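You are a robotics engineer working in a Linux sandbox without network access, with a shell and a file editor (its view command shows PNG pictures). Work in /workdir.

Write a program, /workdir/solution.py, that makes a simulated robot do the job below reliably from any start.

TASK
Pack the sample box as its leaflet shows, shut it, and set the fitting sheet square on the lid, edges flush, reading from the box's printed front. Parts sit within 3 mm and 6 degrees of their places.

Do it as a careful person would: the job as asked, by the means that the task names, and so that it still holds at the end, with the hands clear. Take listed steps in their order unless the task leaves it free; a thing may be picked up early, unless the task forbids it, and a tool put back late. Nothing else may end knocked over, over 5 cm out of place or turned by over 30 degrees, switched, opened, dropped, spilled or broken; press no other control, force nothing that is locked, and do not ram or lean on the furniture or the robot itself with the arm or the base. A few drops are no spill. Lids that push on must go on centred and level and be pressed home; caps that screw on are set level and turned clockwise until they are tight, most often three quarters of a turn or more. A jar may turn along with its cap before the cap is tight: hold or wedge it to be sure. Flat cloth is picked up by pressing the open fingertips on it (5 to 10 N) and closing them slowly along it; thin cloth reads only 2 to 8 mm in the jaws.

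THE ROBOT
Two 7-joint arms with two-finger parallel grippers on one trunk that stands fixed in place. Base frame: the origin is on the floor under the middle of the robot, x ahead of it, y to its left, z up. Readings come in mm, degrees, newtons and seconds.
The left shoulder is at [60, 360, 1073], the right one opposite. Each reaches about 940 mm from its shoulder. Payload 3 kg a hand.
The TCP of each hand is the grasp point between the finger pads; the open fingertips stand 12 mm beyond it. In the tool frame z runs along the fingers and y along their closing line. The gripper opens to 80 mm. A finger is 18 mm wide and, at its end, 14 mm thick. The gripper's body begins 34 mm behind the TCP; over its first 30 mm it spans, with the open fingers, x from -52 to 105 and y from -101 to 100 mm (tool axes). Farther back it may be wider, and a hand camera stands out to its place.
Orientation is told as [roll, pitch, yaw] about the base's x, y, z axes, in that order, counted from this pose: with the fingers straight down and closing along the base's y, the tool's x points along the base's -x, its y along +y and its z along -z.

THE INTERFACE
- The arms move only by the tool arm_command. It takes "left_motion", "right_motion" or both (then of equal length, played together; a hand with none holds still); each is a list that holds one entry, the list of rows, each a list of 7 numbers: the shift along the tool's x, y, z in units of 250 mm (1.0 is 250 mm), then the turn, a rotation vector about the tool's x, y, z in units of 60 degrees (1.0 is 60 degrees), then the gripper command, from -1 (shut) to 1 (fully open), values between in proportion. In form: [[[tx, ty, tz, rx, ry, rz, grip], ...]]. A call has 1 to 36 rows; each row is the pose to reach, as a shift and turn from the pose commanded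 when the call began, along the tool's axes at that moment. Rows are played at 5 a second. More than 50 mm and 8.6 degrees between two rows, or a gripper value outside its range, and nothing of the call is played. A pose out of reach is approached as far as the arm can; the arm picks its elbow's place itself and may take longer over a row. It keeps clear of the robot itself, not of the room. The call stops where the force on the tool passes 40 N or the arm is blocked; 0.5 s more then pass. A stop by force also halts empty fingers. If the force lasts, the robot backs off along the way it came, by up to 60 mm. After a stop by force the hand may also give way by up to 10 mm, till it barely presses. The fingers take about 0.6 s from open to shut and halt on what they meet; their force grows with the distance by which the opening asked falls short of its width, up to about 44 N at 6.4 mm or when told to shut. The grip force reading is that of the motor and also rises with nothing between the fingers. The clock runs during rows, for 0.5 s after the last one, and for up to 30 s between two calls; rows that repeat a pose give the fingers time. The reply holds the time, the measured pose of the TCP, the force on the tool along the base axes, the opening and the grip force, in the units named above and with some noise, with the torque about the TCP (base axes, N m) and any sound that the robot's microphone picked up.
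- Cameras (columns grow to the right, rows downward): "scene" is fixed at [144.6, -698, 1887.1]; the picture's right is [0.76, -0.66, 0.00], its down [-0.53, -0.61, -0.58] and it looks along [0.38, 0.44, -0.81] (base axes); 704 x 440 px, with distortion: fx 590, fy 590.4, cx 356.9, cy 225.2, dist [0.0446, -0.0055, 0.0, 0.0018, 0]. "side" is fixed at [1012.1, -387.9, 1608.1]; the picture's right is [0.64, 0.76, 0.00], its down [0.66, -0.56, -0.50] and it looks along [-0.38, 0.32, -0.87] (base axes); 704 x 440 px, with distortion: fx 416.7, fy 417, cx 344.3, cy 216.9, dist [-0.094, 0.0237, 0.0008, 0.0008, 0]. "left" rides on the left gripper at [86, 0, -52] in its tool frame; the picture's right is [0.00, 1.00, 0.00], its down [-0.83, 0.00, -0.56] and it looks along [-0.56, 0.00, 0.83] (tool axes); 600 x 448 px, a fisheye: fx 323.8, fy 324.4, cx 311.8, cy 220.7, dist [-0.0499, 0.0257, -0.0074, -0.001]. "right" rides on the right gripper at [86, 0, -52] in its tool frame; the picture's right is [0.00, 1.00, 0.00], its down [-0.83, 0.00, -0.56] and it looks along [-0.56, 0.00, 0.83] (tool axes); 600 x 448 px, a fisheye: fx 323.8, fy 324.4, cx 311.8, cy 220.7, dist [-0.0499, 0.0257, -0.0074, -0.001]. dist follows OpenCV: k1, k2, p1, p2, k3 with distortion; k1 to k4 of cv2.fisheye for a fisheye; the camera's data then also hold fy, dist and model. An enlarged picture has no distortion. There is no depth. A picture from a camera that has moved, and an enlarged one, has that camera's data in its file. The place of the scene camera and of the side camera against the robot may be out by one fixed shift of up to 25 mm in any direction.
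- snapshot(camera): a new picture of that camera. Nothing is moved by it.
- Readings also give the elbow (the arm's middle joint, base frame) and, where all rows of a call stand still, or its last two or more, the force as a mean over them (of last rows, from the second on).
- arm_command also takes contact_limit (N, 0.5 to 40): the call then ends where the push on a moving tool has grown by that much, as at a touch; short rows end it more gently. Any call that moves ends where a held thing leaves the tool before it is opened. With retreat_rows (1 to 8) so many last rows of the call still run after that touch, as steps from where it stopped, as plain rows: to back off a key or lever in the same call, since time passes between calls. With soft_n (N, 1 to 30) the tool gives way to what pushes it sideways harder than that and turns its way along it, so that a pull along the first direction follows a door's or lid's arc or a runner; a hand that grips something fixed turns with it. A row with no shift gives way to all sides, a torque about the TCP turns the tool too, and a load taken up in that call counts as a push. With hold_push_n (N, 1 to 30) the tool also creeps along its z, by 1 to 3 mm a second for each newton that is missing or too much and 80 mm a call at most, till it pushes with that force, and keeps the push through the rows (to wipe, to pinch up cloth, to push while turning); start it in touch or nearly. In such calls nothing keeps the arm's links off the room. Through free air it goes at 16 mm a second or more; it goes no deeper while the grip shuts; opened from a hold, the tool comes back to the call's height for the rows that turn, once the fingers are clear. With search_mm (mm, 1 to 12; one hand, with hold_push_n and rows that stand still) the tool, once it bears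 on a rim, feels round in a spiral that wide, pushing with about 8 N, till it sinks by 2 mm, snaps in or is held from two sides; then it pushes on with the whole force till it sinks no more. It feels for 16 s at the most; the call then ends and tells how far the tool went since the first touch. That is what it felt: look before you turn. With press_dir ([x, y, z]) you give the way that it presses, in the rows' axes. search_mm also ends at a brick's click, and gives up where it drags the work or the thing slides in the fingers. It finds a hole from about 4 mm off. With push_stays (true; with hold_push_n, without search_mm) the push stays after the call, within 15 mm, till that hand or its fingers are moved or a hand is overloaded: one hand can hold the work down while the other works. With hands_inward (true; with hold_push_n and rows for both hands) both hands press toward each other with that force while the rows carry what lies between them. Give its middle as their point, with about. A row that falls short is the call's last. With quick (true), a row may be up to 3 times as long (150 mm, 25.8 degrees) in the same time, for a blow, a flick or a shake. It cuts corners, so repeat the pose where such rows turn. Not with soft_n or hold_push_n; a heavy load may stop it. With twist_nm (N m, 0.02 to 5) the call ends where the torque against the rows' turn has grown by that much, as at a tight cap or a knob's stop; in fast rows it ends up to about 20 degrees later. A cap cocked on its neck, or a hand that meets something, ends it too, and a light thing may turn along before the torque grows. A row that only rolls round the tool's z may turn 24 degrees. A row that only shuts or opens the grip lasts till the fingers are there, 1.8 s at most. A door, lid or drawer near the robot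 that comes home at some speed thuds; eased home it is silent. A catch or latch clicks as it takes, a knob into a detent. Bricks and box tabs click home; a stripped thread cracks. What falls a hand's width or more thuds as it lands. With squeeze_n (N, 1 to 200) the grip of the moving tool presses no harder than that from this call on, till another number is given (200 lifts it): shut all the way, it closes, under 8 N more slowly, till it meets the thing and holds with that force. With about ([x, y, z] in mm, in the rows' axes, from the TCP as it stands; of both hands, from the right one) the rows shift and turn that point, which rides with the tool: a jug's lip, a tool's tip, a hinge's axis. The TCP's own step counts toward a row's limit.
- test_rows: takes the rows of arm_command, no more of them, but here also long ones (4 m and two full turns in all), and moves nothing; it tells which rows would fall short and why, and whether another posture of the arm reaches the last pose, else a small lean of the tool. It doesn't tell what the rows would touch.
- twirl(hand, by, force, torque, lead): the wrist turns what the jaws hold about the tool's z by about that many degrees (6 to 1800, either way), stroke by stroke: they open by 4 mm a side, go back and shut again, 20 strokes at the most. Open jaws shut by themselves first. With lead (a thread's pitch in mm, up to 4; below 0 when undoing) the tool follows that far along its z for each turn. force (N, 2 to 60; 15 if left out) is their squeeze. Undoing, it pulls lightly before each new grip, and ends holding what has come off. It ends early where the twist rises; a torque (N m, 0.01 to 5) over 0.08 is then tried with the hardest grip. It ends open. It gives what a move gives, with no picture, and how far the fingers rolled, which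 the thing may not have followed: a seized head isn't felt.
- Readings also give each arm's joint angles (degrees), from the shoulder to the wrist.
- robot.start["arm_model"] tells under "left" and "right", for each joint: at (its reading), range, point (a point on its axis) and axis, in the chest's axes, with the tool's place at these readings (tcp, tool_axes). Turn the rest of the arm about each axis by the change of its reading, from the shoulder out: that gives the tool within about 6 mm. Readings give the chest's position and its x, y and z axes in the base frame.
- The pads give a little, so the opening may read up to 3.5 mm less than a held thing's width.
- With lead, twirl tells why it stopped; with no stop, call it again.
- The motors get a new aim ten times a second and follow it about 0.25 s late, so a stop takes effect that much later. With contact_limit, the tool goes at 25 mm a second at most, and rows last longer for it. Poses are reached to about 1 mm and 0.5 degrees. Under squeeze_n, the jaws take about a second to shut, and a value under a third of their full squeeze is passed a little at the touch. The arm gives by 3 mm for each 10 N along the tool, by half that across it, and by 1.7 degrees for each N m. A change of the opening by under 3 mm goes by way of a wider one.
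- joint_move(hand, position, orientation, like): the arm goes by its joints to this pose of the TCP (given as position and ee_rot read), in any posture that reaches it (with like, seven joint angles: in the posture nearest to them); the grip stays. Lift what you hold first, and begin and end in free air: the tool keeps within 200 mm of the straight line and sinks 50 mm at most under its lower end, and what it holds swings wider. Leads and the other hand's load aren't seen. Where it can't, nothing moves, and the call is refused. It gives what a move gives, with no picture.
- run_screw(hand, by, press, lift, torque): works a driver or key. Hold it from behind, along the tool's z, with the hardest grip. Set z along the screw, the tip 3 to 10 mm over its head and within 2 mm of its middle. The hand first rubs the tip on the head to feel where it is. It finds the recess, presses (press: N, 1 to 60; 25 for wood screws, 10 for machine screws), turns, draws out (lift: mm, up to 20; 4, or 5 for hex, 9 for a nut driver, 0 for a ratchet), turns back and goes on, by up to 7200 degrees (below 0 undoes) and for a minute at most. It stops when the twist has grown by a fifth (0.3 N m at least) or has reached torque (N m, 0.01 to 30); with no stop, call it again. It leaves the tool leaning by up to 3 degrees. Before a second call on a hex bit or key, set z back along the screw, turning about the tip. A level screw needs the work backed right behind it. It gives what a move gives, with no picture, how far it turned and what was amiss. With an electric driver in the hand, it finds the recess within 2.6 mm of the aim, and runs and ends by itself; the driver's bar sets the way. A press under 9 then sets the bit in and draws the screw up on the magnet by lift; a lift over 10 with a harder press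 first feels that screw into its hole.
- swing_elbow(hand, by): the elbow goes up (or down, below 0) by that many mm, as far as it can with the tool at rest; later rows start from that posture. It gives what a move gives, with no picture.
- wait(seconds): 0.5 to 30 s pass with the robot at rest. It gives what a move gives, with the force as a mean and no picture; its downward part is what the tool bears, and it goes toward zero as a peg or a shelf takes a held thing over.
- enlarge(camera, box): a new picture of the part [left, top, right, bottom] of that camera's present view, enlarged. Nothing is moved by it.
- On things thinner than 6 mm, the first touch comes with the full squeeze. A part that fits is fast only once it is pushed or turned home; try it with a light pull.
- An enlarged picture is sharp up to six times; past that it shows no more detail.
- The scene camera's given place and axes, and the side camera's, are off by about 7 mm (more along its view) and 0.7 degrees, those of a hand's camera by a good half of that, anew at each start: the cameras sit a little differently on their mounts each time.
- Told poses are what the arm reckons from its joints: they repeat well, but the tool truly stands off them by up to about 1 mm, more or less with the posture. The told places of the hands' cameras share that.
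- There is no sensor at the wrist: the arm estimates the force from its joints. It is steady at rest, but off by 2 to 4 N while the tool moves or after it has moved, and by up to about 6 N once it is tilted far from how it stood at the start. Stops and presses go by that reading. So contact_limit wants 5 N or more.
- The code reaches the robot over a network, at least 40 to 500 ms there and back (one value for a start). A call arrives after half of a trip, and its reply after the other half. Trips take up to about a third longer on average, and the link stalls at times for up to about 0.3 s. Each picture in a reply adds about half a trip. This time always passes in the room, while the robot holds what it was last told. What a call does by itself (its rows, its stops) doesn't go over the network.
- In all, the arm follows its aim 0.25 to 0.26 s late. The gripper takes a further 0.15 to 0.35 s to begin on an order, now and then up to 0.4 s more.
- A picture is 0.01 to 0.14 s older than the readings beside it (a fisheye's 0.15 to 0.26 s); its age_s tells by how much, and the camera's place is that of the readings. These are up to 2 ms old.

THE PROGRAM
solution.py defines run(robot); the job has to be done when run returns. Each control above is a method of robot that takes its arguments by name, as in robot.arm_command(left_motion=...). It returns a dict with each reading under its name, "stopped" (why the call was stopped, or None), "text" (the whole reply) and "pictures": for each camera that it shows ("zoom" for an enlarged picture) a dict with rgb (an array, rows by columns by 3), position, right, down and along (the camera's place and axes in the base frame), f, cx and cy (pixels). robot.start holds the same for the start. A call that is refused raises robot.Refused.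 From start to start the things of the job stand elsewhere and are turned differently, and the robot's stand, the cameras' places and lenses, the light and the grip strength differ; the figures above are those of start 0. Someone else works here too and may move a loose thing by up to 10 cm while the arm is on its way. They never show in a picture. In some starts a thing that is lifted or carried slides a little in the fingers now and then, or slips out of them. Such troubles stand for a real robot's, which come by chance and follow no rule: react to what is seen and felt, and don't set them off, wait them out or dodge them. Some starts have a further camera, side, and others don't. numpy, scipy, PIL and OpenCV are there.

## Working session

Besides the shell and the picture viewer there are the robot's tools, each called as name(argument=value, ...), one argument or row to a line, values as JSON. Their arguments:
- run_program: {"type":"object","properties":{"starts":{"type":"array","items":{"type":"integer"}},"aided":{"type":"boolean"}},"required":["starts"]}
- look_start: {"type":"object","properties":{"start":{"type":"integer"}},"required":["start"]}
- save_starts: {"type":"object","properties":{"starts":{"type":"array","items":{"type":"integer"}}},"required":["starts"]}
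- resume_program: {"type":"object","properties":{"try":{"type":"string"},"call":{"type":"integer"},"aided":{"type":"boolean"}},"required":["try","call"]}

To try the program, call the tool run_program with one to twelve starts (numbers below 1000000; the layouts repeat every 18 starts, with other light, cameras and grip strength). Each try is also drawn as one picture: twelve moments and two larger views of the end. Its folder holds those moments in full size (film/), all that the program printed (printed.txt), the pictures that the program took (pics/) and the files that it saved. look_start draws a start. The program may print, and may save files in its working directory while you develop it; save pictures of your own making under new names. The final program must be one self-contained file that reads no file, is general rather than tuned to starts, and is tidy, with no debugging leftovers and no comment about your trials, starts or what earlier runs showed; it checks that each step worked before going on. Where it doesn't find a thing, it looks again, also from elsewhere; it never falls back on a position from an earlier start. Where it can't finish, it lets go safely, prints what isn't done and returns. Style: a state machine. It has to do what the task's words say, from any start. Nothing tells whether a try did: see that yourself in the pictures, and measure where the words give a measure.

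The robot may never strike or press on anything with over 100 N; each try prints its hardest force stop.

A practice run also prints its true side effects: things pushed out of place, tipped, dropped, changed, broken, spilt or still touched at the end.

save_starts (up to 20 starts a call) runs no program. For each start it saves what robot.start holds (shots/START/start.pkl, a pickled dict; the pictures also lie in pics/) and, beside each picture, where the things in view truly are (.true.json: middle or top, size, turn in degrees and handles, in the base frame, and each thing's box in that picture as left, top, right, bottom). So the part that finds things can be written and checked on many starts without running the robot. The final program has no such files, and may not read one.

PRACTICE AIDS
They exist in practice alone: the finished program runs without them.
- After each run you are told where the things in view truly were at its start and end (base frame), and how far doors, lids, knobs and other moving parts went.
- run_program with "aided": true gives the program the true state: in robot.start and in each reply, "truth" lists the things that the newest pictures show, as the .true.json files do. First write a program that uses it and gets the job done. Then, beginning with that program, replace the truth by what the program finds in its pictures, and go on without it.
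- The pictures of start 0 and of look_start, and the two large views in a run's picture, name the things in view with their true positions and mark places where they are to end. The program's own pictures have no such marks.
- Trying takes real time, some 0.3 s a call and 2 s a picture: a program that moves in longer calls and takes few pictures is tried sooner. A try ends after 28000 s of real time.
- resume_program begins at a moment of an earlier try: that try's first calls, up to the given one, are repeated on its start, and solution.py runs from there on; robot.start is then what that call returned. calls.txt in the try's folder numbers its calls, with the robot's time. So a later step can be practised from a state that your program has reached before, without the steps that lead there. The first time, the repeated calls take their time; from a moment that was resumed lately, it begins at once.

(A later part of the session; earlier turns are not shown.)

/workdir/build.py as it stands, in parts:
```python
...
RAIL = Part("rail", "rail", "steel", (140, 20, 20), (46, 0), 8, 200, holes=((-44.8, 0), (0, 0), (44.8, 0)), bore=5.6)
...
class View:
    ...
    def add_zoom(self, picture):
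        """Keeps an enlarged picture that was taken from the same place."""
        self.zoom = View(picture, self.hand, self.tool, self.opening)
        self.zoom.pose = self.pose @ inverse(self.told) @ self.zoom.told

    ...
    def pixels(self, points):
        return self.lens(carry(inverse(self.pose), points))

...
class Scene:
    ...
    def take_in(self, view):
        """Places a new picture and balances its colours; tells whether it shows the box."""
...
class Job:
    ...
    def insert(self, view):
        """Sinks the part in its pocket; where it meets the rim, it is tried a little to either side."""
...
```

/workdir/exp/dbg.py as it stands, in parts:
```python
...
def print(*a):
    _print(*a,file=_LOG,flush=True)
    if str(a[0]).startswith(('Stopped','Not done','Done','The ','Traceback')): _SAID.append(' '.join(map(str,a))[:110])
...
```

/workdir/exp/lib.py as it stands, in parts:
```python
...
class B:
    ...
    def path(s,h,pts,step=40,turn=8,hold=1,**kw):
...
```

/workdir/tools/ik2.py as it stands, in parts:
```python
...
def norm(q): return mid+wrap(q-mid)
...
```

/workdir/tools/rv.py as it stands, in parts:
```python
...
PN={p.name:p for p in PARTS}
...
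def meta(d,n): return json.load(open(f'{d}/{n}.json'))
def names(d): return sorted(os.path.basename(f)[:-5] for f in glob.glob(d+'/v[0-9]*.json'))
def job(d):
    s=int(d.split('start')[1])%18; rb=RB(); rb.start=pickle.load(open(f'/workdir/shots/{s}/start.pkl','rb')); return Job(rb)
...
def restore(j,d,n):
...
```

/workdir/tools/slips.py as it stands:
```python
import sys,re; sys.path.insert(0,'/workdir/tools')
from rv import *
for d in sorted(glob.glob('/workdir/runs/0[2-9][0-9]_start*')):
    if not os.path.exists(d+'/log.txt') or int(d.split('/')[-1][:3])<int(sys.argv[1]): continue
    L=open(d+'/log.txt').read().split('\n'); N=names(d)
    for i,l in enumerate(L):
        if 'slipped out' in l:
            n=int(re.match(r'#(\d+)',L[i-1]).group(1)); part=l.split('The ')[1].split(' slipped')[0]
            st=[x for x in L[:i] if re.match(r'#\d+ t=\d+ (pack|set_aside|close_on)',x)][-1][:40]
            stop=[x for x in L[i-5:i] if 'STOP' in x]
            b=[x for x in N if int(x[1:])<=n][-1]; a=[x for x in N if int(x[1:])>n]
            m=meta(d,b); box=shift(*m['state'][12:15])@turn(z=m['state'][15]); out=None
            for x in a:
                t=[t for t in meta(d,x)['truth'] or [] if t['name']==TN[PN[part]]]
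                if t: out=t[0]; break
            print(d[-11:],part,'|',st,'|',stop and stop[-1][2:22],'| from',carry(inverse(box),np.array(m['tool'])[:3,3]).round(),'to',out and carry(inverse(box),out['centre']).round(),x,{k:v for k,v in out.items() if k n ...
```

run_program(
  starts=[1008,1009,1010,1011,1012,1013,1014,1015,1016],
)

```text
start 1008: the program ran to its end; ended at 503 s after 299 calls; force stops 0; side effects: none; picture: runs/048_start1008/film.png
truly, at the start (base frame, mm): white sample box middle [624.0, -48.0, 759.0], turned -92.0 degrees; sample rail middle [833.0, -325.0, 740.0], turned 9.0 degrees; large show block middle [724.0, -248.0, 743.0], turned -82.0 degrees; medium show block middle [773.0, -163.0, 741.0], turned -173.0 degrees; small show block middle [485.0, -372.0, 740.0], turned 119.0 degrees; yellow grease pot middle [659.0, -205.0, 744.0], turned -100.0 degrees; white cap pot middle [721.0, -343.0, 743.0], turned -163.0 degrees; orange seal pack middle [568.0, -279.0, 742.0], turned -103.0 degrees; fitting sheet middle [582.0, 154.0, 765.0], turned 1.0 degrees; blue camera head middle [572.0, -438.0, 779.0], turned -90.0 degrees; green magnet head middle [634.0, -438.0, 781.0], turned -90.0 degrees; sample box lid middle [770.0, -53.0, 827.0], turned to 150.0 degrees (shut 0.0, open 150.0); red probe head middle [696.0, -438.0, 775.0], turned -90.0 degrees; tool block middle [665.0, -438.0, 763.0], turned -90.0 degrees; sheet rest middle [582.0, 154.0, 747.0], turned -83.0 degrees; dock post middle [645.0, -528.0, 775.0], turned -94.0 degrees
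truly, at the end (base frame, mm): white sample box middle [629.0, -49.0, 759.0], turned -94.0 degrees; sample rail middle [676.0, -53.0, 764.0], turned 86.0 degrees; large show block middle [634.0, 8.0, 767.0], turned -94.0 degrees; small show block middle [625.0, -121.0, 764.0], turned -94.0 degrees; yellow grease pot middle [587.0, 16.0, 768.0], turned 3.0 degrees; white cap pot middle [578.0, -108.0, 767.0], turned 95.0 degrees; orange seal pack middle [581.0, -46.0, 766.0], turned 86.0 degrees; fitting sheet middle [629.0, -49.0, 791.0], turned -93.0 degrees; blue camera head middle [572.0, -438.0, 779.0], turned -90.0 degrees; green magnet head middle [634.0, -438.0, 781.0], turned -90.0 degrees; red probe head middle [696.0, -438.0, 775.0], turned -90.0 degrees; dock post middle [645.0, -528.0, 775.0], turned -94.0 degrees; tool block middle [665.0, -438.0, 763.0], turned -90.0 degrees
truly, parts that move: sample box lid turns from 0 (shut) to 150 (open) degrees: 150 at the start, -0 to 150 on the way, -0 at the end
Packed the rail.
Packed the small block.
Packed the medium block.
Packed the large block.
Packed the white pot.
Packed the orange pack.
Packed the yellow pot.
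Done.

start 1009: the program ran to its end; ended at 572 s after 281 calls; force stops 0; side effects: none; picture: runs/048_start1009/film.png
truly, at the start (base frame, mm): white sample box middle [685.0, 89.0, 759.0], turned -100.0 degrees; sample rail middle [829.0, -166.0, 740.0], turned 175.0 degrees; large show block middle [767.0, -83.0, 743.0], turned 97.0 degrees; medium show block middle [537.0, -218.0, 741.0], turned -39.0 degrees; small show block middle [673.0, -137.0, 740.0], turned 61.0 degrees; yellow grease pot middle [536.0, -56.0, 744.0], turned 30.0 degrees; white cap pot middle [842.0, -217.0, 743.0], turned 149.0 degrees; orange seal pack middle [620.0, -107.0, 742.0], turned -91.0 degrees; fitting sheet middle [708.0, 332.0, 765.0], turned 11.0 degrees; blue camera head middle [622.0, -288.0, 779.0], turned -90.0 degrees; green magnet head middle [684.0, -288.0, 781.0], turned -90.0 degrees; red probe head middle [746.0, -288.0, 775.0], turned -90.0 degrees; tool block middle [715.0, -288.0, 763.0], turned -90.0 degrees; sheet rest middle [708.0, 332.0, 747.0], turned -73.0 degrees; dock post middle [695.0, -378.0, 775.0], turned -94.0 degrees; yellow nozzle head middle [808.0, -288.0, 776.0], turned -90.0 degrees
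truly, at the end (base frame, mm): white sample box middle [687.0, 87.0, 759.0], turned -100.0 degrees; sample rail middle [732.0, 80.0, 764.0], turned -100.0 degrees; large show block middle [698.0, 144.0, 767.0], turned 80.0 degrees; medium show block middle [685.0, 74.0, 765.0], turned 81.0 degrees; small show block middle [676.0, 17.0, 764.0], turned 80.0 degrees; yellow grease pot middle [651.0, 157.0, 768.0], turned 119.0 degrees; white cap pot middle [630.0, 35.0, 767.0], turned -151.0 degrees; orange seal pack middle [639.0, 96.0, 766.0], turned 80.0 degrees; fitting sheet middle [688.0, 87.0, 791.0], turned -100.0 degrees; blue camera head middle [622.0, -288.0, 779.0], turned -90.0 degrees; green magnet head middle [684.0, -288.0, 781.0], turned -90.0 degrees; dock post middle [695.0, -378.0, 775.0], turned -94.0 degrees; dock beam middle [610.0, -598.0, 747.0], turned -90.0 degrees
truly, parts that move: sample box lid turns from 0 (shut) to 150 (open) degrees: 150 at the start, -0 to 150 on the way, -0 at the end
Packed the rail.
Packed the small block.
Packed the medium block.
Packed the large block.
Packed the white pot.
Packed the orange pack.
Packed the yellow pot.
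Done.

start 1010: the program ran to its end; ended at 621 s after 331 calls; force stops 0; side effects: none; picture: runs/048_start1010/film.png
truly, at the start (base frame, mm): white sample box middle [643.0, -8.0, 759.0], turned -98.0 degrees; sample rail middle [800.0, -215.0, 740.0], turned -48.0 degrees; large show block middle [669.0, -236.0, 743.0], turned -90.0 degrees; medium show block middle [574.0, -249.0, 741.0], turned 75.0 degrees; small show block middle [673.0, -314.0, 740.0], turned -111.0 degrees; yellow grease pot middle [486.0, 23.0, 744.0], turned 130.0 degrees; white cap pot middle [467.0, -138.0, 743.0], turned -177.0 degrees; orange seal pack middle [563.0, -176.0, 742.0], turned -110.0 degrees; fitting sheet middle [708.0, 239.0, 765.0], turned -26.0 degrees; blue camera head middle [572.0, -388.0, 779.0], turned -90.0 degrees; green magnet head middle [634.0, -388.0, 781.0], turned -90.0 degrees; red probe head middle [696.0, -388.0, 775.0], turned -90.0 degrees; tool block middle [665.0, -388.0, 763.0], turned -90.0 degrees; dock post middle [645.0, -478.0, 775.0], turned -94.0 degrees; yellow nozzle head middle [758.0, -388.0, 776.0], turned -90.0 degrees; sheet rest middle [708.0, 239.0, 747.0], turned -110.0 degrees
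truly, at the end (base frame, mm): white sample box middle [646.0, -8.0, 759.0], turned -98.0 degrees; sample rail middle [691.0, -15.0, 764.0], turned -98.0 degrees; large show block middle [654.0, 50.0, 767.0], turned -97.0 degrees; medium show block middle [644.0, -21.0, 765.0], turned 82.0 degrees; small show block middle [637.0, -81.0, 764.0], turned -98.0 degrees; yellow grease pot middle [607.0, 60.0, 768.0], turned -140.0 degrees; white cap pot middle [591.0, -64.0, 767.0], turned -72.0 degrees; orange seal pack middle [597.0, -2.0, 766.0], turned 83.0 degrees; fitting sheet middle [647.0, -8.0, 791.0], turned -98.0 degrees; blue camera head middle [572.0, -388.0, 779.0], turned -90.0 degrees; green magnet head middle [634.0, -388.0, 781.0], turned -90.0 degrees; dock post middle [645.0, -478.0, 775.0], turned -94.0 degrees; red probe head middle [696.0, -388.0, 775.0], turned -90.0 degrees; tool block middle [665.0, -388.0, 763.0], turned -90.0 degrees
truly, parts that move: sample box lid turns from 0 (shut) to 150 (open) degrees: 150 at the start, -0 to 150 on the way, -0 at the end
Packed the rail.
Packed the small block.
Packed the medium block.
Packed the large block.
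Packed the white pot.
Packed the orange pack.
Packed the yellow pot.
Done.

start 1011: the program ran to its end; ended at 587 s after 339 calls; force stops 0; side effects: none; picture: runs/048_start1011/film.png
truly, at the start (base frame, mm): white sample box middle [579.0, -33.0, 759.0], turned -92.0 degrees; sample rail middle [772.0, -231.0, 740.0], turned -19.0 degrees; large show block middle [655.0, -207.0, 743.0], turned -68.0 degrees; medium show block middle [628.0, -340.0, 741.0], turned 100.0 degrees; small show block middle [767.0, 10.0, 740.0], turned 89.0 degrees; yellow grease pot middle [482.0, -233.0, 744.0], turned -100.0 degrees; white cap pot middle [507.0, -377.0, 743.0], turned 55.0 degrees; orange seal pack middle [557.0, -210.0, 742.0], turned -161.0 degrees; fitting sheet middle [750.0, 175.0, 765.0], turned -3.0 degrees; blue camera head middle [572.0, -438.0, 779.0], turned -90.0 degrees; green magnet head middle [634.0, -438.0, 781.0], turned -90.0 degrees; red probe head middle [696.0, -438.0, 775.0], turned -90.0 degrees; tool block middle [665.0, -438.0, 763.0], turned -90.0 degrees; yellow nozzle head middle [758.0, -438.0, 776.0], turned -90.0 degrees; dock post middle [645.0, -528.0, 775.0], turned -94.0 degrees; dock post middle [745.0, -528.0, 775.0], turned -85.0 degrees
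truly, at the end (base frame, mm): white sample box middle [582.0, -35.0, 759.0], turned -92.0 degrees; sample rail middle [630.0, -36.0, 764.0], turned 88.0 degrees; large show block middle [584.0, 24.0, 767.0], turned -92.0 degrees; medium show block middle [582.0, -48.0, 765.0], turned -92.0 degrees; yellow grease pot middle [537.0, 30.0, 768.0], turned 19.0 degrees; white cap pot middle [532.0, -94.0, 767.0], turned -126.0 degrees; orange seal pack middle [533.0, -33.0, 766.0], turned -92.0 degrees; fitting sheet middle [583.0, -35.0, 791.0], turned -92.0 degrees; blue camera head middle [572.0, -438.0, 779.0], turned -90.0 degrees; green magnet head middle [634.0, -438.0, 781.0], turned -90.0 degrees; red probe head middle [696.0, -438.0, 775.0], turned -90.0 degrees; dock post middle [645.0, -528.0, 775.0], turned -94.0 degrees; tool block middle [665.0, -438.0, 763.0], turned -90.0 degrees
truly, parts that move: sample box lid turns from 0 (shut) to 150 (open) degrees: 150 at the start, -0 to 150 on the way, -0 at the end
Packed the rail.
Packed the small block.
Packed the medium block.
Packed the large block.
Packed the white pot.
Packed the orange pack.
Packed the yellow pot.
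Done.

start 1012: the program ran to its end; ended at 744 s after 357 calls; force stops 0; side effects: none; picture: runs/048_start1012/film.png
truly, at the start (base frame, mm): white sample box middle [585.0, -50.0, 759.0], turned -93.0 degrees; sample rail middle [812.0, -141.0, 740.0], turned -111.0 degrees; large show block middle [708.0, -214.0, 743.0], turned -62.0 degrees; medium show block middle [492.0, -218.0, 741.0], turned 134.0 degrees; small show block middle [809.0, -305.0, 740.0], turned -28.0 degrees; yellow grease pot middle [652.0, -363.0, 744.0], turned 39.0 degrees; white cap pot middle [656.0, -304.0, 743.0], turned -178.0 degrees; orange seal pack middle [563.0, -263.0, 742.0], turned -98.0 degrees; fitting sheet middle [660.0, 163.0, 765.0], turned 5.0 degrees; sheet rest middle [660.0, 163.0, 747.0], turned -79.0 degrees; sample box lid middle [731.0, -57.0, 827.0], turned to 150.0 degrees (shut 0.0, open 150.0); blue camera head middle [572.0, -438.0, 779.0], turned -90.0 degrees; green magnet head middle [634.0, -438.0, 781.0], turned -90.0 degrees; tool block middle [665.0, -438.0, 763.0], turned -90.0 degrees; red probe head middle [696.0, -438.0, 775.0], turned -90.0 degrees; dock post middle [645.0, -528.0, 775.0], turned -94.0 degrees
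truly, at the end (base frame, mm): white sample box middle [577.0, -56.0, 759.0], turned -93.0 degrees; sample rail middle [624.0, -60.0, 764.0], turned -93.0 degrees; large show block middle [581.0, 1.0, 767.0], turned -93.0 degrees; medium show block middle [578.0, -70.0, 765.0], turned -93.0 degrees; small show block middle [574.0, -129.0, 764.0], turned 87.0 degrees; yellow grease pot middle [534.0, 8.0, 768.0], turned 114.0 degrees; white cap pot middle [528.0, -117.0, 767.0], turned -58.0 degrees; orange seal pack middle [528.0, -54.0, 766.0], turned -93.0 degrees; fitting sheet middle [578.0, -56.0, 791.0], turned -93.0 degrees; blue camera head middle [572.0, -438.0, 779.0], turned -90.0 degrees; green magnet head middle [634.0, -438.0, 781.0], turned -90.0 degrees; red probe head middle [696.0, -438.0, 775.0], turned -90.0 degrees; dock post middle [645.0, -528.0, 775.0], turned -94.0 degrees; tool block middle [665.0, -438.0, 763.0], turned -90.0 degrees
truly, parts that move: sample box lid turns from 0 (shut) to 150 (open) degrees: 150 at the start, -0 to 150 on the way, -0 at the end
Packed the rail.
Packed the small block.
Packed the medium block.
Packed the large block.
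Packed the white pot.
Packed the orange pack.
Packed the yellow pot.
Done.

start 1013: the program ran to its end; ended at 583 s after 315 calls; force stops 0; side effects: none; picture: runs/048_start1013/film.png
truly, at the start (base frame, mm): white sample box middle [594.0, -115.0, 759.0], turned -87.0 degrees; sample rail middle [746.0, -264.0, 740.0], turned -101.0 degrees; large show block middle [523.0, -403.0, 743.0], turned 91.0 degrees; medium show block middle [656.0, -305.0, 741.0], turned -19.0 degrees; small show block middle [835.0, -162.0, 740.0], turned -90.0 degrees; yellow grease pot middle [839.0, -401.0, 744.0], turned 160.0 degrees; white cap pot middle [513.0, -329.0, 743.0], turned 43.0 degrees; orange seal pack middle [586.0, -296.0, 742.0], turned -74.0 degrees; fitting sheet middle [617.0, 108.0, 765.0], turned -5.0 degrees; blue camera head middle [572.0, -488.0, 779.0], turned -90.0 degrees; green magnet head middle [634.0, -488.0, 781.0], turned -90.0 degrees; red probe head middle [696.0, -488.0, 775.0], turned -90.0 degrees; tool block middle [665.0, -488.0, 763.0], turned -90.0 degrees; dock post middle [645.0, -578.0, 775.0], turned -94.0 degrees; yellow nozzle head middle [758.0, -488.0, 776.0], turned -90.0 degrees; sheet rest middle [617.0, 108.0, 747.0], turned -89.0 degrees
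truly, at the end (base frame, mm): white sample box middle [597.0, -116.0, 759.0], turned -88.0 degrees; sample rail middle [643.0, -115.0, 764.0], turned -88.0 degrees; large show block middle [595.0, -58.0, 767.0], turned -88.0 degrees; medium show block middle [597.0, -129.0, 765.0], turned -88.0 degrees; small show block middle [600.0, -188.0, 764.0], turned -88.0 degrees; yellow grease pot middle [547.0, -56.0, 768.0], turned -35.0 degrees; white cap pot middle [552.0, -180.0, 767.0], turned 176.0 degrees; orange seal pack middle [548.0, -117.0, 766.0], turned -88.0 degrees; fitting sheet middle [598.0, -115.0, 791.0], turned -88.0 degrees; blue camera head middle [572.0, -488.0, 779.0], turned -90.0 degrees; green magnet head middle [634.0, -488.0, 781.0], turned -90.0 degrees; red probe head middle [696.0, -488.0, 775.0], turned -90.0 degrees; tool block middle [665.0, -488.0, 763.0], turned -90.0 degrees; green block pack middle [585.0, 586.0, 748.0], turned -4.0 degrees; dock post middle [645.0, -578.0, 775.0], turned -94.0 degrees
truly, parts that move: sample box lid turns from 0 (shut) to 150 (open) degrees: 150 at the start, -0 to 150 on the way, -0 at the end
Packed the rail.
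Packed the small block.
Packed the medium block.
Packed the large block.
Packed the white pot.
Packed the orange pack.
Packed the yellow pot.
Done.

start 1014: the program ran to its end; ended at 604 s after 358 calls; force stops 0; side effects: none; picture: runs/048_start1014/film.png
truly, at the start (base frame, mm): white sample box middle [621.0, -54.0, 759.0], turned -91.0 degrees; sample rail middle [830.0, -331.0, 740.0], turned -44.0 degrees; large show block middle [637.0, -219.0, 743.0], turned 55.0 degrees; medium show block middle [777.0, -99.0, 741.0], turned -148.0 degrees; small show block middle [680.0, -318.0, 740.0], turned -113.0 degrees; yellow grease pot middle [484.0, -215.0, 744.0], turned 28.0 degrees; white cap pot middle [487.0, -339.0, 743.0], turned 72.0 degrees; orange seal pack middle [484.0, -138.0, 742.0], turned -115.0 degrees; fitting sheet middle [600.0, 154.0, 765.0], turned 1.0 degrees; blue camera head middle [572.0, -438.0, 779.0], turned -90.0 degrees; green magnet head middle [634.0, -438.0, 781.0], turned -90.0 degrees; sheet rest middle [600.0, 154.0, 747.0], turned -83.0 degrees; red probe head middle [696.0, -438.0, 775.0], turned -90.0 degrees; tool block middle [665.0, -438.0, 763.0], turned -90.0 degrees; dock post middle [645.0, -528.0, 775.0], turned -94.0 degrees; yellow nozzle head middle [758.0, -438.0, 776.0], turned -90.0 degrees
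truly, at the end (base frame, mm): white sample box middle [626.0, -56.0, 759.0], turned -91.0 degrees; sample rail middle [672.0, -56.0, 764.0], turned -90.0 degrees; large show block middle [627.0, 2.0, 767.0], turned 90.0 degrees; medium show block middle [626.0, -70.0, 765.0], turned -91.0 degrees; small show block middle [626.0, -128.0, 764.0], turned -91.0 degrees; yellow grease pot middle [579.0, 6.0, 768.0], turned 148.0 degrees; white cap pot middle [578.0, -118.0, 767.0], turned 176.0 degrees; orange seal pack middle [577.0, -57.0, 766.0], turned 89.0 degrees; fitting sheet middle [627.0, -57.0, 791.0], turned -91.0 degrees; blue camera head middle [572.0, -438.0, 779.0], turned -90.0 degrees; green magnet head middle [634.0, -438.0, 781.0], turned -90.0 degrees; red probe head middle [696.0, -438.0, 775.0], turned -90.0 degrees; dock post middle [645.0, -528.0, 775.0], turned -94.0 degrees; tool block middle [665.0, -438.0, 763.0], turned -90.0 degrees
truly, parts that move: sample box lid turns from 0 (shut) to 150 (open) degrees: 150 at the start, -0 to 150 on the way, -0 at the end
Packed the rail.
Packed the small block.
The medium block slipped out of the fingers.
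Packed the medium block.
Packed the large block.
Packed the white pot.
Packed the orange pack.
Packed the yellow pot.
Done.

start 1015: the program ran to its end; ended at 688 s after 341 calls; force stops 0; side effects: none; picture: runs/048_start1015/film.png
truly, at the start (base frame, mm): white sample box middle [576.0, -79.0, 759.0], turned -88.0 degrees; sample rail middle [842.0, -341.0, 740.0], turned -137.0 degrees; large show block middle [758.0, -136.0, 743.0], turned 132.0 degrees; medium show block middle [497.0, -338.0, 741.0], turned 147.0 degrees; small show block middle [730.0, -273.0, 740.0], turned -91.0 degrees; yellow grease pot middle [647.0, -291.0, 744.0], turned 23.0 degrees; white cap pot middle [570.0, -375.0, 743.0], turned 40.0 degrees; orange seal pack middle [524.0, -247.0, 742.0], turned 21.0 degrees; fitting sheet middle [726.0, 159.0, 765.0], turned -6.0 degrees; sheet rest middle [726.0, 159.0, 747.0], turned -90.0 degrees; green magnet head middle [634.0, -438.0, 781.0], turned -90.0 degrees; blue camera head middle [572.0, -438.0, 779.0], turned -90.0 degrees; red probe head middle [696.0, -438.0, 775.0], turned -90.0 degrees; sample box lid middle [722.0, -73.0, 827.0], turned to 150.0 degrees (shut 0.0, open 150.0); tool block middle [665.0, -438.0, 763.0], turned -90.0 degrees; yellow nozzle head middle [758.0, -438.0, 776.0], turned -90.0 degrees
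truly, at the end (base frame, mm): white sample box middle [578.0, -80.0, 759.0], turned -88.0 degrees; sample rail middle [624.0, -79.0, 764.0], turned -88.0 degrees; large show block middle [577.0, -23.0, 767.0], turned 92.0 degrees; medium show block middle [579.0, -93.0, 765.0], turned -88.0 degrees; small show block middle [581.0, -152.0, 764.0], turned -89.0 degrees; yellow grease pot middle [529.0, -19.0, 768.0], turned 157.0 degrees; white cap pot middle [533.0, -143.0, 767.0], turned -50.0 degrees; orange seal pack middle [529.0, -82.0, 766.0], turned 92.0 degrees; fitting sheet middle [579.0, -80.0, 791.0], turned -88.0 degrees; blue camera head middle [572.0, -438.0, 779.0], turned -90.0 degrees; green magnet head middle [634.0, -438.0, 781.0], turned -90.0 degrees; red probe head middle [696.0, -438.0, 775.0], turned -90.0 degrees; dock post middle [645.0, -528.0, 775.0], turned -94.0 degrees; tool block middle [665.0, -438.0, 763.0], turned -90.0 degrees
truly, parts that move: sample box lid turns from 0 (shut) to 150 (open) degrees: 150 at the start, -0 to 150 on the way, -0 at the end
Packed the rail.
Packed the small block.
The medium block slipped out of the fingers.
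Packed the medium block.
Packed the large block.
Packed the white pot.
Packed the orange pack.
Packed the yellow pot.
Done.

start 1016: the program ran to its end; ended at 558 s after 267 calls; force stops 0; side effects: none; picture: runs/048_start1016/film.png
truly, at the start (base frame, mm): white sample box middle [621.0, -32.0, 759.0], turned -83.0 degrees; sample rail middle [794.0, -274.0, 740.0], turned 100.0 degrees; large show block middle [716.0, -212.0, 743.0], turned -67.0 degrees; medium show block middle [510.0, -344.0, 741.0], turned 4.0 degrees; small show block middle [621.0, -208.0, 740.0], turned 87.0 degrees; yellow grease pot middle [496.0, -194.0, 744.0], turned -152.0 degrees; white cap pot middle [637.0, -328.0, 743.0], turned 80.0 degrees; orange seal pack middle [569.0, -259.0, 742.0], turned 96.0 degrees; fitting sheet middle [659.0, 192.0, 765.0], turned 5.0 degrees; blue camera head middle [572.0, -438.0, 779.0], turned -90.0 degrees; green magnet head middle [634.0, -438.0, 781.0], turned -90.0 degrees; red probe head middle [696.0, -438.0, 775.0], turned -90.0 degrees; tool block middle [665.0, -438.0, 763.0], turned -90.0 degrees; dock post middle [645.0, -528.0, 775.0], turned -94.0 degrees; yellow nozzle head middle [758.0, -438.0, 776.0], turned -90.0 degrees; sheet rest middle [659.0, 192.0, 747.0], turned -79.0 degrees
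truly, at the end (base frame, mm): white sample box middle [627.0, -33.0, 759.0], turned -82.0 degrees; sample rail middle [671.0, -26.0, 764.0], turned 98.0 degrees; large show block middle [618.0, 24.0, 767.0], turned -82.0 degrees; medium show block middle [628.0, -45.0, 765.0], turned 99.0 degrees; small show block middle [637.0, -104.0, 764.0], turned 98.0 degrees; yellow grease pot middle [571.0, 22.0, 768.0], turned -31.0 degrees; white cap pot middle [588.0, -100.0, 767.0], turned -25.0 degrees; orange seal pack middle [578.0, -39.0, 766.0], turned -82.0 degrees; fitting sheet middle [626.0, -34.0, 791.0], turned -82.0 degrees; blue camera head middle [572.0, -438.0, 779.0], turned -90.0 degrees; green magnet head middle [634.0, -438.0, 781.0], turned -90.0 degrees; red probe head middle [696.0, -438.0, 775.0], turned -90.0 degrees; dock post middle [645.0, -528.0, 775.0], turned -94.0 degrees; tool block middle [665.0, -438.0, 763.0], turned -90.0 degrees
truly, parts that move: sample box lid turns from 0 (shut) to 150 (open) degrees: 150 at the start, -0 to 150 on the way, -0 at the end
Packed the rail.
Packed the small block.
Packed the medium block.
Packed the large block.
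Packed the white pot.
Packed the orange pack.
Packed the yellow pot.
Done.
```

View /workdir/runs/048_start1014/film.png

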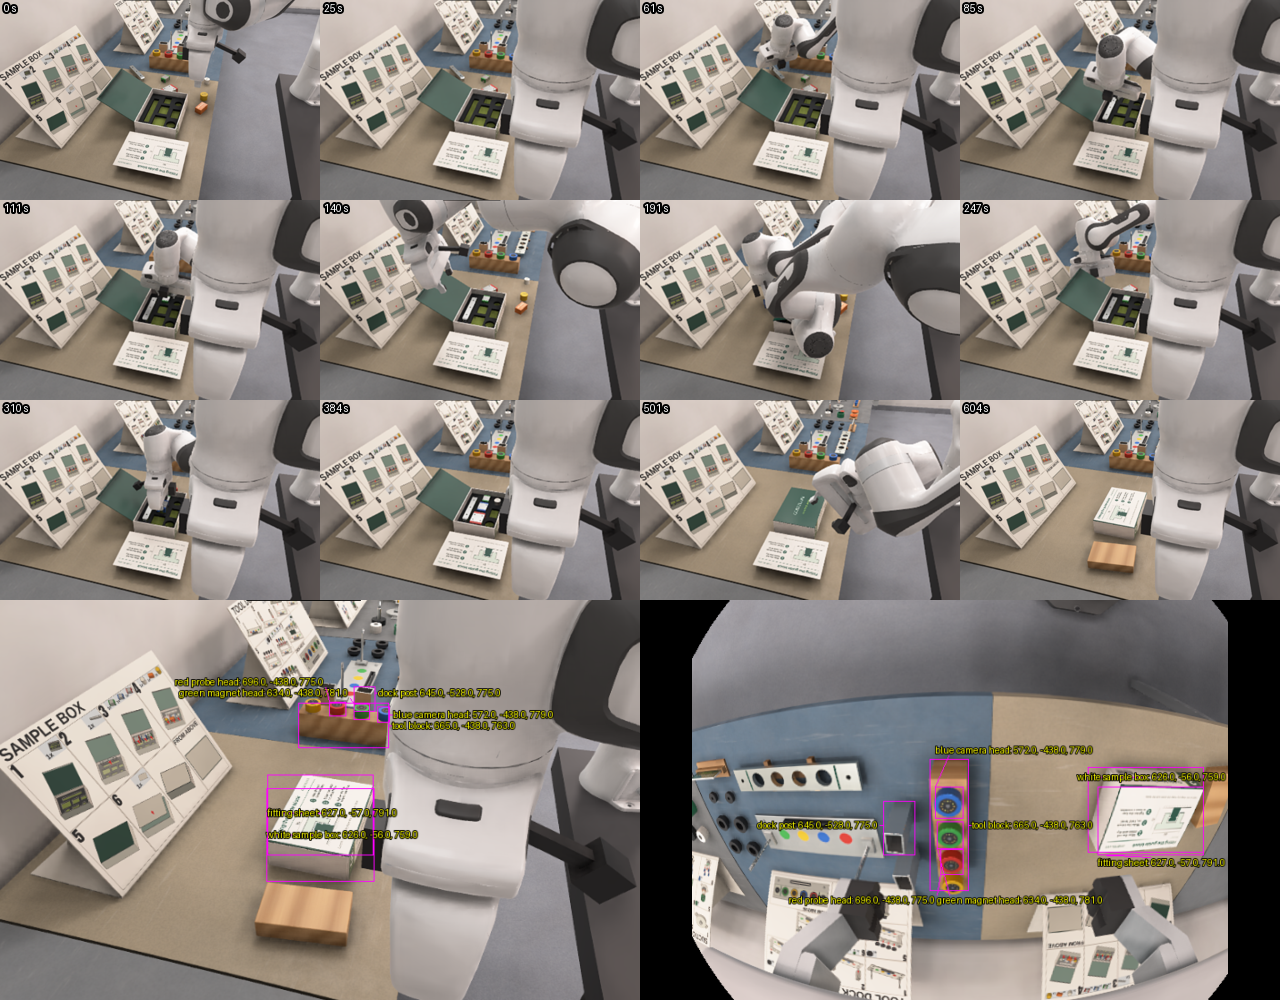

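```bash
cd /workdir && cp solution.py /tmp/solution_048.py && cp -r src /tmp/src_c12a && for s in 98 116 134 152 170 188 100 118 136 154; do echo "== $s"; grep -E "forced|settle|doubt|slipped|search|Packed|pick " runs/047_start$s/log.txt | tail -7 | cut -c1-190; done
```

```text
== 98
#70 t=118 pick medium block r
Packed the medium block.
#94 t=151 pick large block r
   forced drop [-27.  56.]
The large block slipped out of the fingers.
   doubt large block [590.  19. 743.] truth ([590.0, 19.0, 777.0], -96.0, 0)
   settle large block MISSING truth ([590.0, 19.0, 777.0], -96.0, 0)
== 116
#73 t=126 pick medium block r
Packed the medium block.
#100 t=162 pick large block r
   forced drop [-20. -56.]
The large block slipped out of the fingers.
   doubt large block [612. -90. 743.] truth ([608.0, -104.0, 784.0], -146.0, 23)
   settle large block MISSING truth ([608.0, -104.0, 784.0], -146.0, 23)
== 134
#71 t=125 pick medium block r
Packed the medium block.
#95 t=171 pick large block r
   forced drop [-25.  26.]
The large block slipped out of the fingers.
   doubt large block [596.  -9. 743.] truth ([591.0, -6.0, 784.0], -55.0, 14)
   settle large block MISSING truth ([591.0, -6.0, 784.0], -55.0, 14)
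== 152
#22 t=42 pick rail r
Packed the rail.
#47 t=95 pick small block r
   forced drop [ 28. -68.]
The small block slipped out of the fingers.
   doubt small block [661. -95. 740.] truth ([655.0, -104.0, 774.0], 156.0, 0)
   settle small block MISSING truth ([655.0, -104.0, 774.0], 156.0, 0)
== 170
#22 t=45 pick rail r
   forced drop [ 56. -27.]
The rail slipped out of the fingers.
   doubt rail [680. -52. 740.] truth ([672.0, -53.0, 773.0], 99.0, 49)
   settle rail MISSING truth ([672.0, -53.0, 773.0], 99.0, 49)
== 188
   doubt rail [ 795. -274.  740.] truth ([771.0, -280.0, 740.0], 97.0, 79)
   settle rail [ 771. -280.  740.] z [-0.99 -0.13 -0.  ] turns 2 truth ([771.0, -280.0, 740.0], 97.0, 79)
#48 t=116 pick rail r
   forced drop [ 10. -45.]
The rail slipped out of the fingers.
   doubt rail [ 628. -122.  740.] truth ([622.0, -111.0, 789.0], -97.0, 75)
   settle rail MISSING truth ([622.0, -111.0, 789.0], -97.0, 75)
== 100
   doubt large block [ 691. -271.  743.] truth ([691.0, -272.0, 743.0], -142.0, 0)
   settle large block [ 692. -271.  743.] z [0. 0. 1.] turns 0 truth ([691.0, -272.0, 743.0], -142.0, 0)
#120 t=243 pick large block r
   forced drop [-25.  41.]
The large block slipped out of the fingers.
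   doubt large block [566. -17. 743.] truth ([558.0, -10.0, 775.0], -79.0, 13)
   settle large block MISSING truth ([558.0, -10.0, 775.0], -79.0, 13)
== 118
#174 t=288 pick medium block r
Packed the medium block.
#198 t=334 pick large block r
   forced drop [16. -8.]
The large block slipped out of the fingers.
   doubt large block [614. -57. 743.] truth ([627.0, -55.0, 789.0], -8.0, 4)
   settle large block MISSING truth ([627.0, -55.0, 789.0], -8.0, 4)
== 136
#47 t=100 pick small block r
Packed the small block.
#71 t=140 pick medium block r
   forced drop [ 30. -48.]
The medium block slipped out of the fingers.
   doubt medium block [638. -94. 742.] truth ([638.0, -95.0, 785.0], 16.0, 0)
   settle medium block MISSING truth ([638.0, -95.0, 785.0], 16.0, 0)
== 154
#122 t=186 pick white pot r
Packed the white pot.
#146 t=225 pick orange pack r
   forced drop [-10.  -8.]
The orange pack slipped out of the fingers.
   doubt orange pack [590. -65. 742.] truth ([589.0, -66.0, 789.0], 107.0, 0)
   settle orange pack MISSING truth ([589.0, -66.0, 789.0], 107.0, 0)
```

```bash
cd /workdir && cat tools/ds.py | head -60; cat > tools/drops.py <<'E'
import sys; sys.path.insert(0,'/workdir/tools')
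from rv import *
TN={'rail':'sample rail','small block':'small show block','medium block':'medium show block','large block':'large show block','white pot':'white cap pot','orange pack':'orange seal pack','yellow pot':'yellow grease pot'}
def episodes(d):
    """(part, [view names]) for every examine episode"""
    out=[]; cur=None
    for n in names(d):
        m=meta(d,n); k=next(iter(m.get('doubtful',{})),None)
        if k is None: cur=None; continue
        if cur is None or cur[0].name!=k: cur=(PN[k],[]); out.append(cur)
        cur[1].append(n)
    return out
def truth(d,ns,p):
    for n in ns[::-1]:
        for t in meta(d,n)['truth'] or []:
            if t['name']==TN[p.name]: return t
def load(d,ns):
    j=job(d); vs=[]
    for n in ns:
        v,m=restore(j,d,n); v.shows_box=j.scene.take_in(v)
        if os.path.exists(f'{d}/z{n}.png'):
            z=json.load(open(f'{d}/z{n}.json')); z['rgb']=cv2.imread(f'{d}/z{n}.png')[:,:,::-1]; v.add_zoom(z)
        vs.append(v)
    return j,vs
def crop(v,c,r=50,size=220):
    p=v.pixels(np.array([c],float))[0]; R=int(r*v.focus[0]/np.linalg.norm(v.eye-c)); k=size/(2*R)
    M=np.array([[k,0,size/2-k*p[0]],[0,k,size/2-k*p[1]]]); return cv2.warpAffine(np.clip(v.rgb,0,255).astype(np.uint8)[:,:,::-1],M,(size,size),flags=cv2.INTER_CUBIC),M
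if __name__=='__main__':
    rows=[]
    for d in sys.argv[1:]:
        p,ns=episodes(d)[-1]; t=truth(d,ns,p); j,vs=load(d,ns)
        ims=[crop(v,t['centre'],85 if p is RAIL else 55,200)[0] for v in vs][:4]; ims+=[ims[0]*0]*(4-len(ims)); rows.append(np.hstack(ims)); print(d,p.name,ns,t)
    if len(rows)%2: rows.append(rows[0]*0)
    h=len(rows)//2; cv2.imwrite('/tmp/a.png',np.hstack([np.vstack(rows[:h]),np.vstack(rows[h:])]))
E
python3 tools/drops.py runs/047_start{98,116,134,152,170,188,100,118,136,154} | cut -c1-260
```

```text
import sys; sys.path[:0]=['/workdir','/workdir/tools']
import json,glob,time,cv2,numpy as np
from build import *
from cam import loadpic
NAMES=dict(zip(['sample rail','small show block','medium show block','large show block','white cap pot','orange seal pack','yellow grease pot'],PARTS))
TN={p:n for n,p in NAMES.items()}
SETS=sorted(glob.glob('/workdir/runs/009_start*'),key=lambda d:int(d.split('start')[1]))
def loadview(path,hand=None):
    p=loadpic(path); n=path.split('/')[-1]
    return View(p,hand or p.get('hand') or ('left' if n[0]=='L' else 'right'),np.array(p['tool']),p['width'])
def T(d): return json.load(open(d+'/T.json'))
def truepose(t,part=None):
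    return shift(*t['centre'][:2],TABLE+part.half[2])@turn(z=t['yaw'])
def truebox(T):
    t=T['white sample box']; return shift(*t['centre'][:2],TABLE)@turn(z=t['yaw']+90)
def draw(view,items,scale=2,img=None,cuboids=()):
    im=cv2.resize(view.rgb[:,:,::-1].clip(0,255).astype(np.uint8),None,fx=scale,fy=scale,interpolation=cv2.INTER_CUBIC) if img is None else img
    for pose,outline,col in items:
        e=outline(carry(inverse(pose),view.eye)); P=carry(pose,e[:,0]); P=P[view.sees(P,cuboids)]
        for u in (view.pixels(P)+.5)*scale-.5: cv2.circle(im,(int(u[0]*16),int(u[1]*16)),16,col,-1,cv2.LINE_AA,4)
    return imTraceback (most recent call last):
  File "/workdir/tools/drops.py", line 31, in <module>
    p,ns=episodes(d)[-1]; t=truth(d,ns,p); j,vs=load(d,ns)
         ~~~~~~~~~~~^^^^
IndexError: list index out of range
```

View /tmp/a.png

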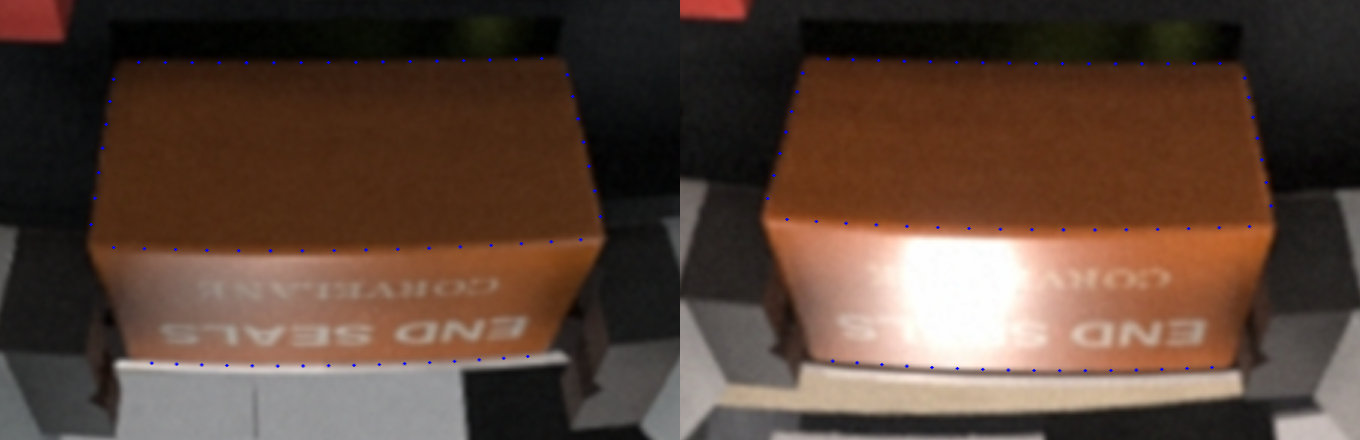

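```bash
cd /workdir && rm -f /tmp/a.png; ls runs/047_start98 | tail -12; tail -12 runs/047_start98/log.txt | cut -c1-200; python3 -c "
import json,glob
for f in sorted(glob.glob('runs/047_start98/v*.json'))[-3:]:
    m=json.load(open(f)); print(f,m['doubtful'].keys(),m['loose'].keys())"
```

```text
v082.json
v082.png
v084.json
v084.png
v087.json
v087.png
v090.json
v090.png
v094.json
v094.png
v098.json
v098.png
#94 t=151 pick large block r
   elbow [11.5, 36.2, 19.0, 104.6, -17.7, 41.8, -146.9]
#98 t=157 close_on  114 [ 0. -0. -0.] jaws 60.0 out [0. 0. 1.]
   grip 43.9
   forced drop [-27.  56.]
#109 t=174 dropped 
The large block slipped out of the fingers.
   doubt large block [590.  19. 743.] truth ([590.0, 19.0, 777.0], -96.0, 0)
#110 t=176 examine 
   settle large block MISSING truth ([590.0, 19.0, 777.0], -96.0, 0)
Not done: pack the large block, pack the white pot, pack the orange pack, pack the yellow pot, shut the lid, set the sheet on the lid
calls 112 time 180.9 cpu 20
runs/047_start98/v090.json dict_keys([]) dict_keys(['large block', 'white pot', 'orange pack', 'yellow pot'])
runs/047_start98/v094.json dict_keys([]) dict_keys(['large block', 'white pot', 'orange pack', 'yellow pot'])
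runs/047_start98/v098.json dict_keys([]) dict_keys(['large block', 'white pot', 'orange pack', 'yellow pot'])
```

```bash
cd /workdir && cat tools/ed.py && python3 tools/slips.py 20 2>&1 | tail -20 | cut -c1-220
```

```text
def sub(f,a,b):
    f='/workdir/src/'+f if '/' not in f else f
    s=open(f).read(); assert s.count(a)==1,(f,a,s.count(a)); open(f,'w').write(s.replace(a,b))
def block(f,start,end,new):
    f='/workdir/src/'+f if '/' not in f else f
    s=open(f).read(); assert s.count(start)==1,(start,s.count(start)); i=s.index(start); k=len(s) if end is None else s.index(end,i+1)
    open(f,'w').write(s[:i]+new+s[k:])
B,TH,V,S,P,J='10_base.py','20_things.py','30_vision.py','40_scene.py','50_plan.py','60_job.py'
043_start44 rail | #27 t=66 close_on  100 [0. 0. 0.] jaws 3 | [] | from [ 142. -261.   80.] to [ 161. -205.   10.] v042 {'size': [140.0, 20.0, 20.0], 'yaw': 23.0, 'tilt': 0, 'foot_top_z': [730.0, 750.0]}
043_start49 rail | #26 t=61 close_on  57 [  0. -24.  -0.] j | [] | from [ 273. -316.   77.] to [ 160. -262.   10.] v041 {'size': [140.0, 20.0, 20.0], 'yaw': -4.0, 'tilt': 79, 'foot_top_z': [728.0, 752.0]}
044_start57 rail | #35 t=75 pack rail r | #36 STOP in row 9 (r | from [ 204. -193.   58.] to [ 203. -206.   10.] v039 {'size': [140.0, 20.0, 20.0], 'yaw': -37.0, 'tilt': 0, 'foot_top_z': [730.0, 750.0]}
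045_start72 medium block | #95 t=184 set_aside medium block r | #98 STOP in row 12 ( | from [ 149. -110.   62.] to [ 190. -158.   11.] v101 {'size': [50.0, 34.0, 23.0], 'yaw': 169.0, 'tilt': 0, 'foot_top_z': [730.0, 753.
045_start78 rail | #35 t=77 pack rail r | #36 STOP in row 16 ( | from [ 211. -275.   59.] to [ 152. -156.   10.] v039 {'size': [140.0, 20.0, 20.0], 'yaw': -63.0, 'tilt': 0, 'foot_top_z': [730.0, 750.0]}
045_start79 small block | #68 t=140 pack small block r | #69 STOP in row 11 ( | from [ 147. -198.   57.] to [ 111. -164.   11.] v073 {'size': [38.0, 26.0, 20.0], 'yaw': -91.0, 'tilt': 0, 'foot_top_z': [730.0, 750.0]}
046_start85 medium block | #95 t=159 close_on  75 [ 0. 24. -0.] jaw | #102 STOP in row 6 ( | from [ -22. -277.   83.] to [ -25. -278.   11.] v105 {'size': [50.0, 34.0, 23.0], 'yaw': 164.0, 'tilt': 0, 'foot_top_z': [730.0
47_start100 large block | #109 t=226 close_on  38 [ 0. -0.  0.] ja | #116 STOP in row 7 ( | from [  50. -233.   85.] to [  50. -233.   13.] v119 {'size': [62.0, 44.0, 26.0], 'yaw': -142.0, 'tilt': 0, 'foot_top_z': [730.0
47_start100 large block | #123 t=250 close_on  38 [ 0. -0.  0.] ja | [] | from [  51. -233.   84.] to None v119 
47_start116 large block | #103 t=165 close_on  113 [ 0. -0.  0.] j | [] | from [  66. -190.   85.] to None v119 
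47_start118 small block | #83 t=142 pack small block r | #84 STOP in row 7 (r | from [  -4. -307.   77.] to [ -38. -338.   13.] v087 {'size': [38.0, 26.0, 20.0], 'yaw': 91.0, 'tilt': 90, 'foot_top_z': [730.0, 756.0]}
47_start118 large block | #201 t=337 close_on  38 [ 0. -0.  0.] ja | [] | from [  51. -232.   86.] to None v087 
47_start134 large block | #99 t=176 close_on  114 [-0.  0. -0.] ja | [] | from [  68. -191.   85.] to None v087 
47_start136 medium block | #75 t=146 close_on  -6 [-0. -8. -0.] jaw | [] | from [ 216. -285.   83.] to None v087 
47_start152 small block | #51 t=99 close_on  87 [-0.  0.  0.] jaws | [] | from [ -27. -174.   77.] to None v087 
47_start154 orange pack | #150 t=233 close_on  -10 [-0.  8.  0.] j | [] | from [ -53. -202.   85.] to None v087 
47_start170 rail | #27 t=67 close_on  100 [-0. -0. -0.] jaw | [] | from [ 141. -260.   79.] to None v087 
47_start188 rail | #27 t=63 close_on  100 [-0. -0.  0.] jaw | [] | from [ 139. -261.   78.] to [ 117. -265.   10.] v037 {'size': [140.0, 20.0, 20.0], 'yaw': 97.0, 'tilt': 79, 'foot_top_z': [728.0, 752.0]}
47_start188 rail | #51 t=136 close_on  -82 [ 0. 18.  0.] ja | [] | from [ 117. -313.   73.] to None v037 
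047_start98 large block | #98 t=157 close_on  114 [ 0. -0. -0.] ja | [] | from [  70. -191.   85.] to None v037 
```

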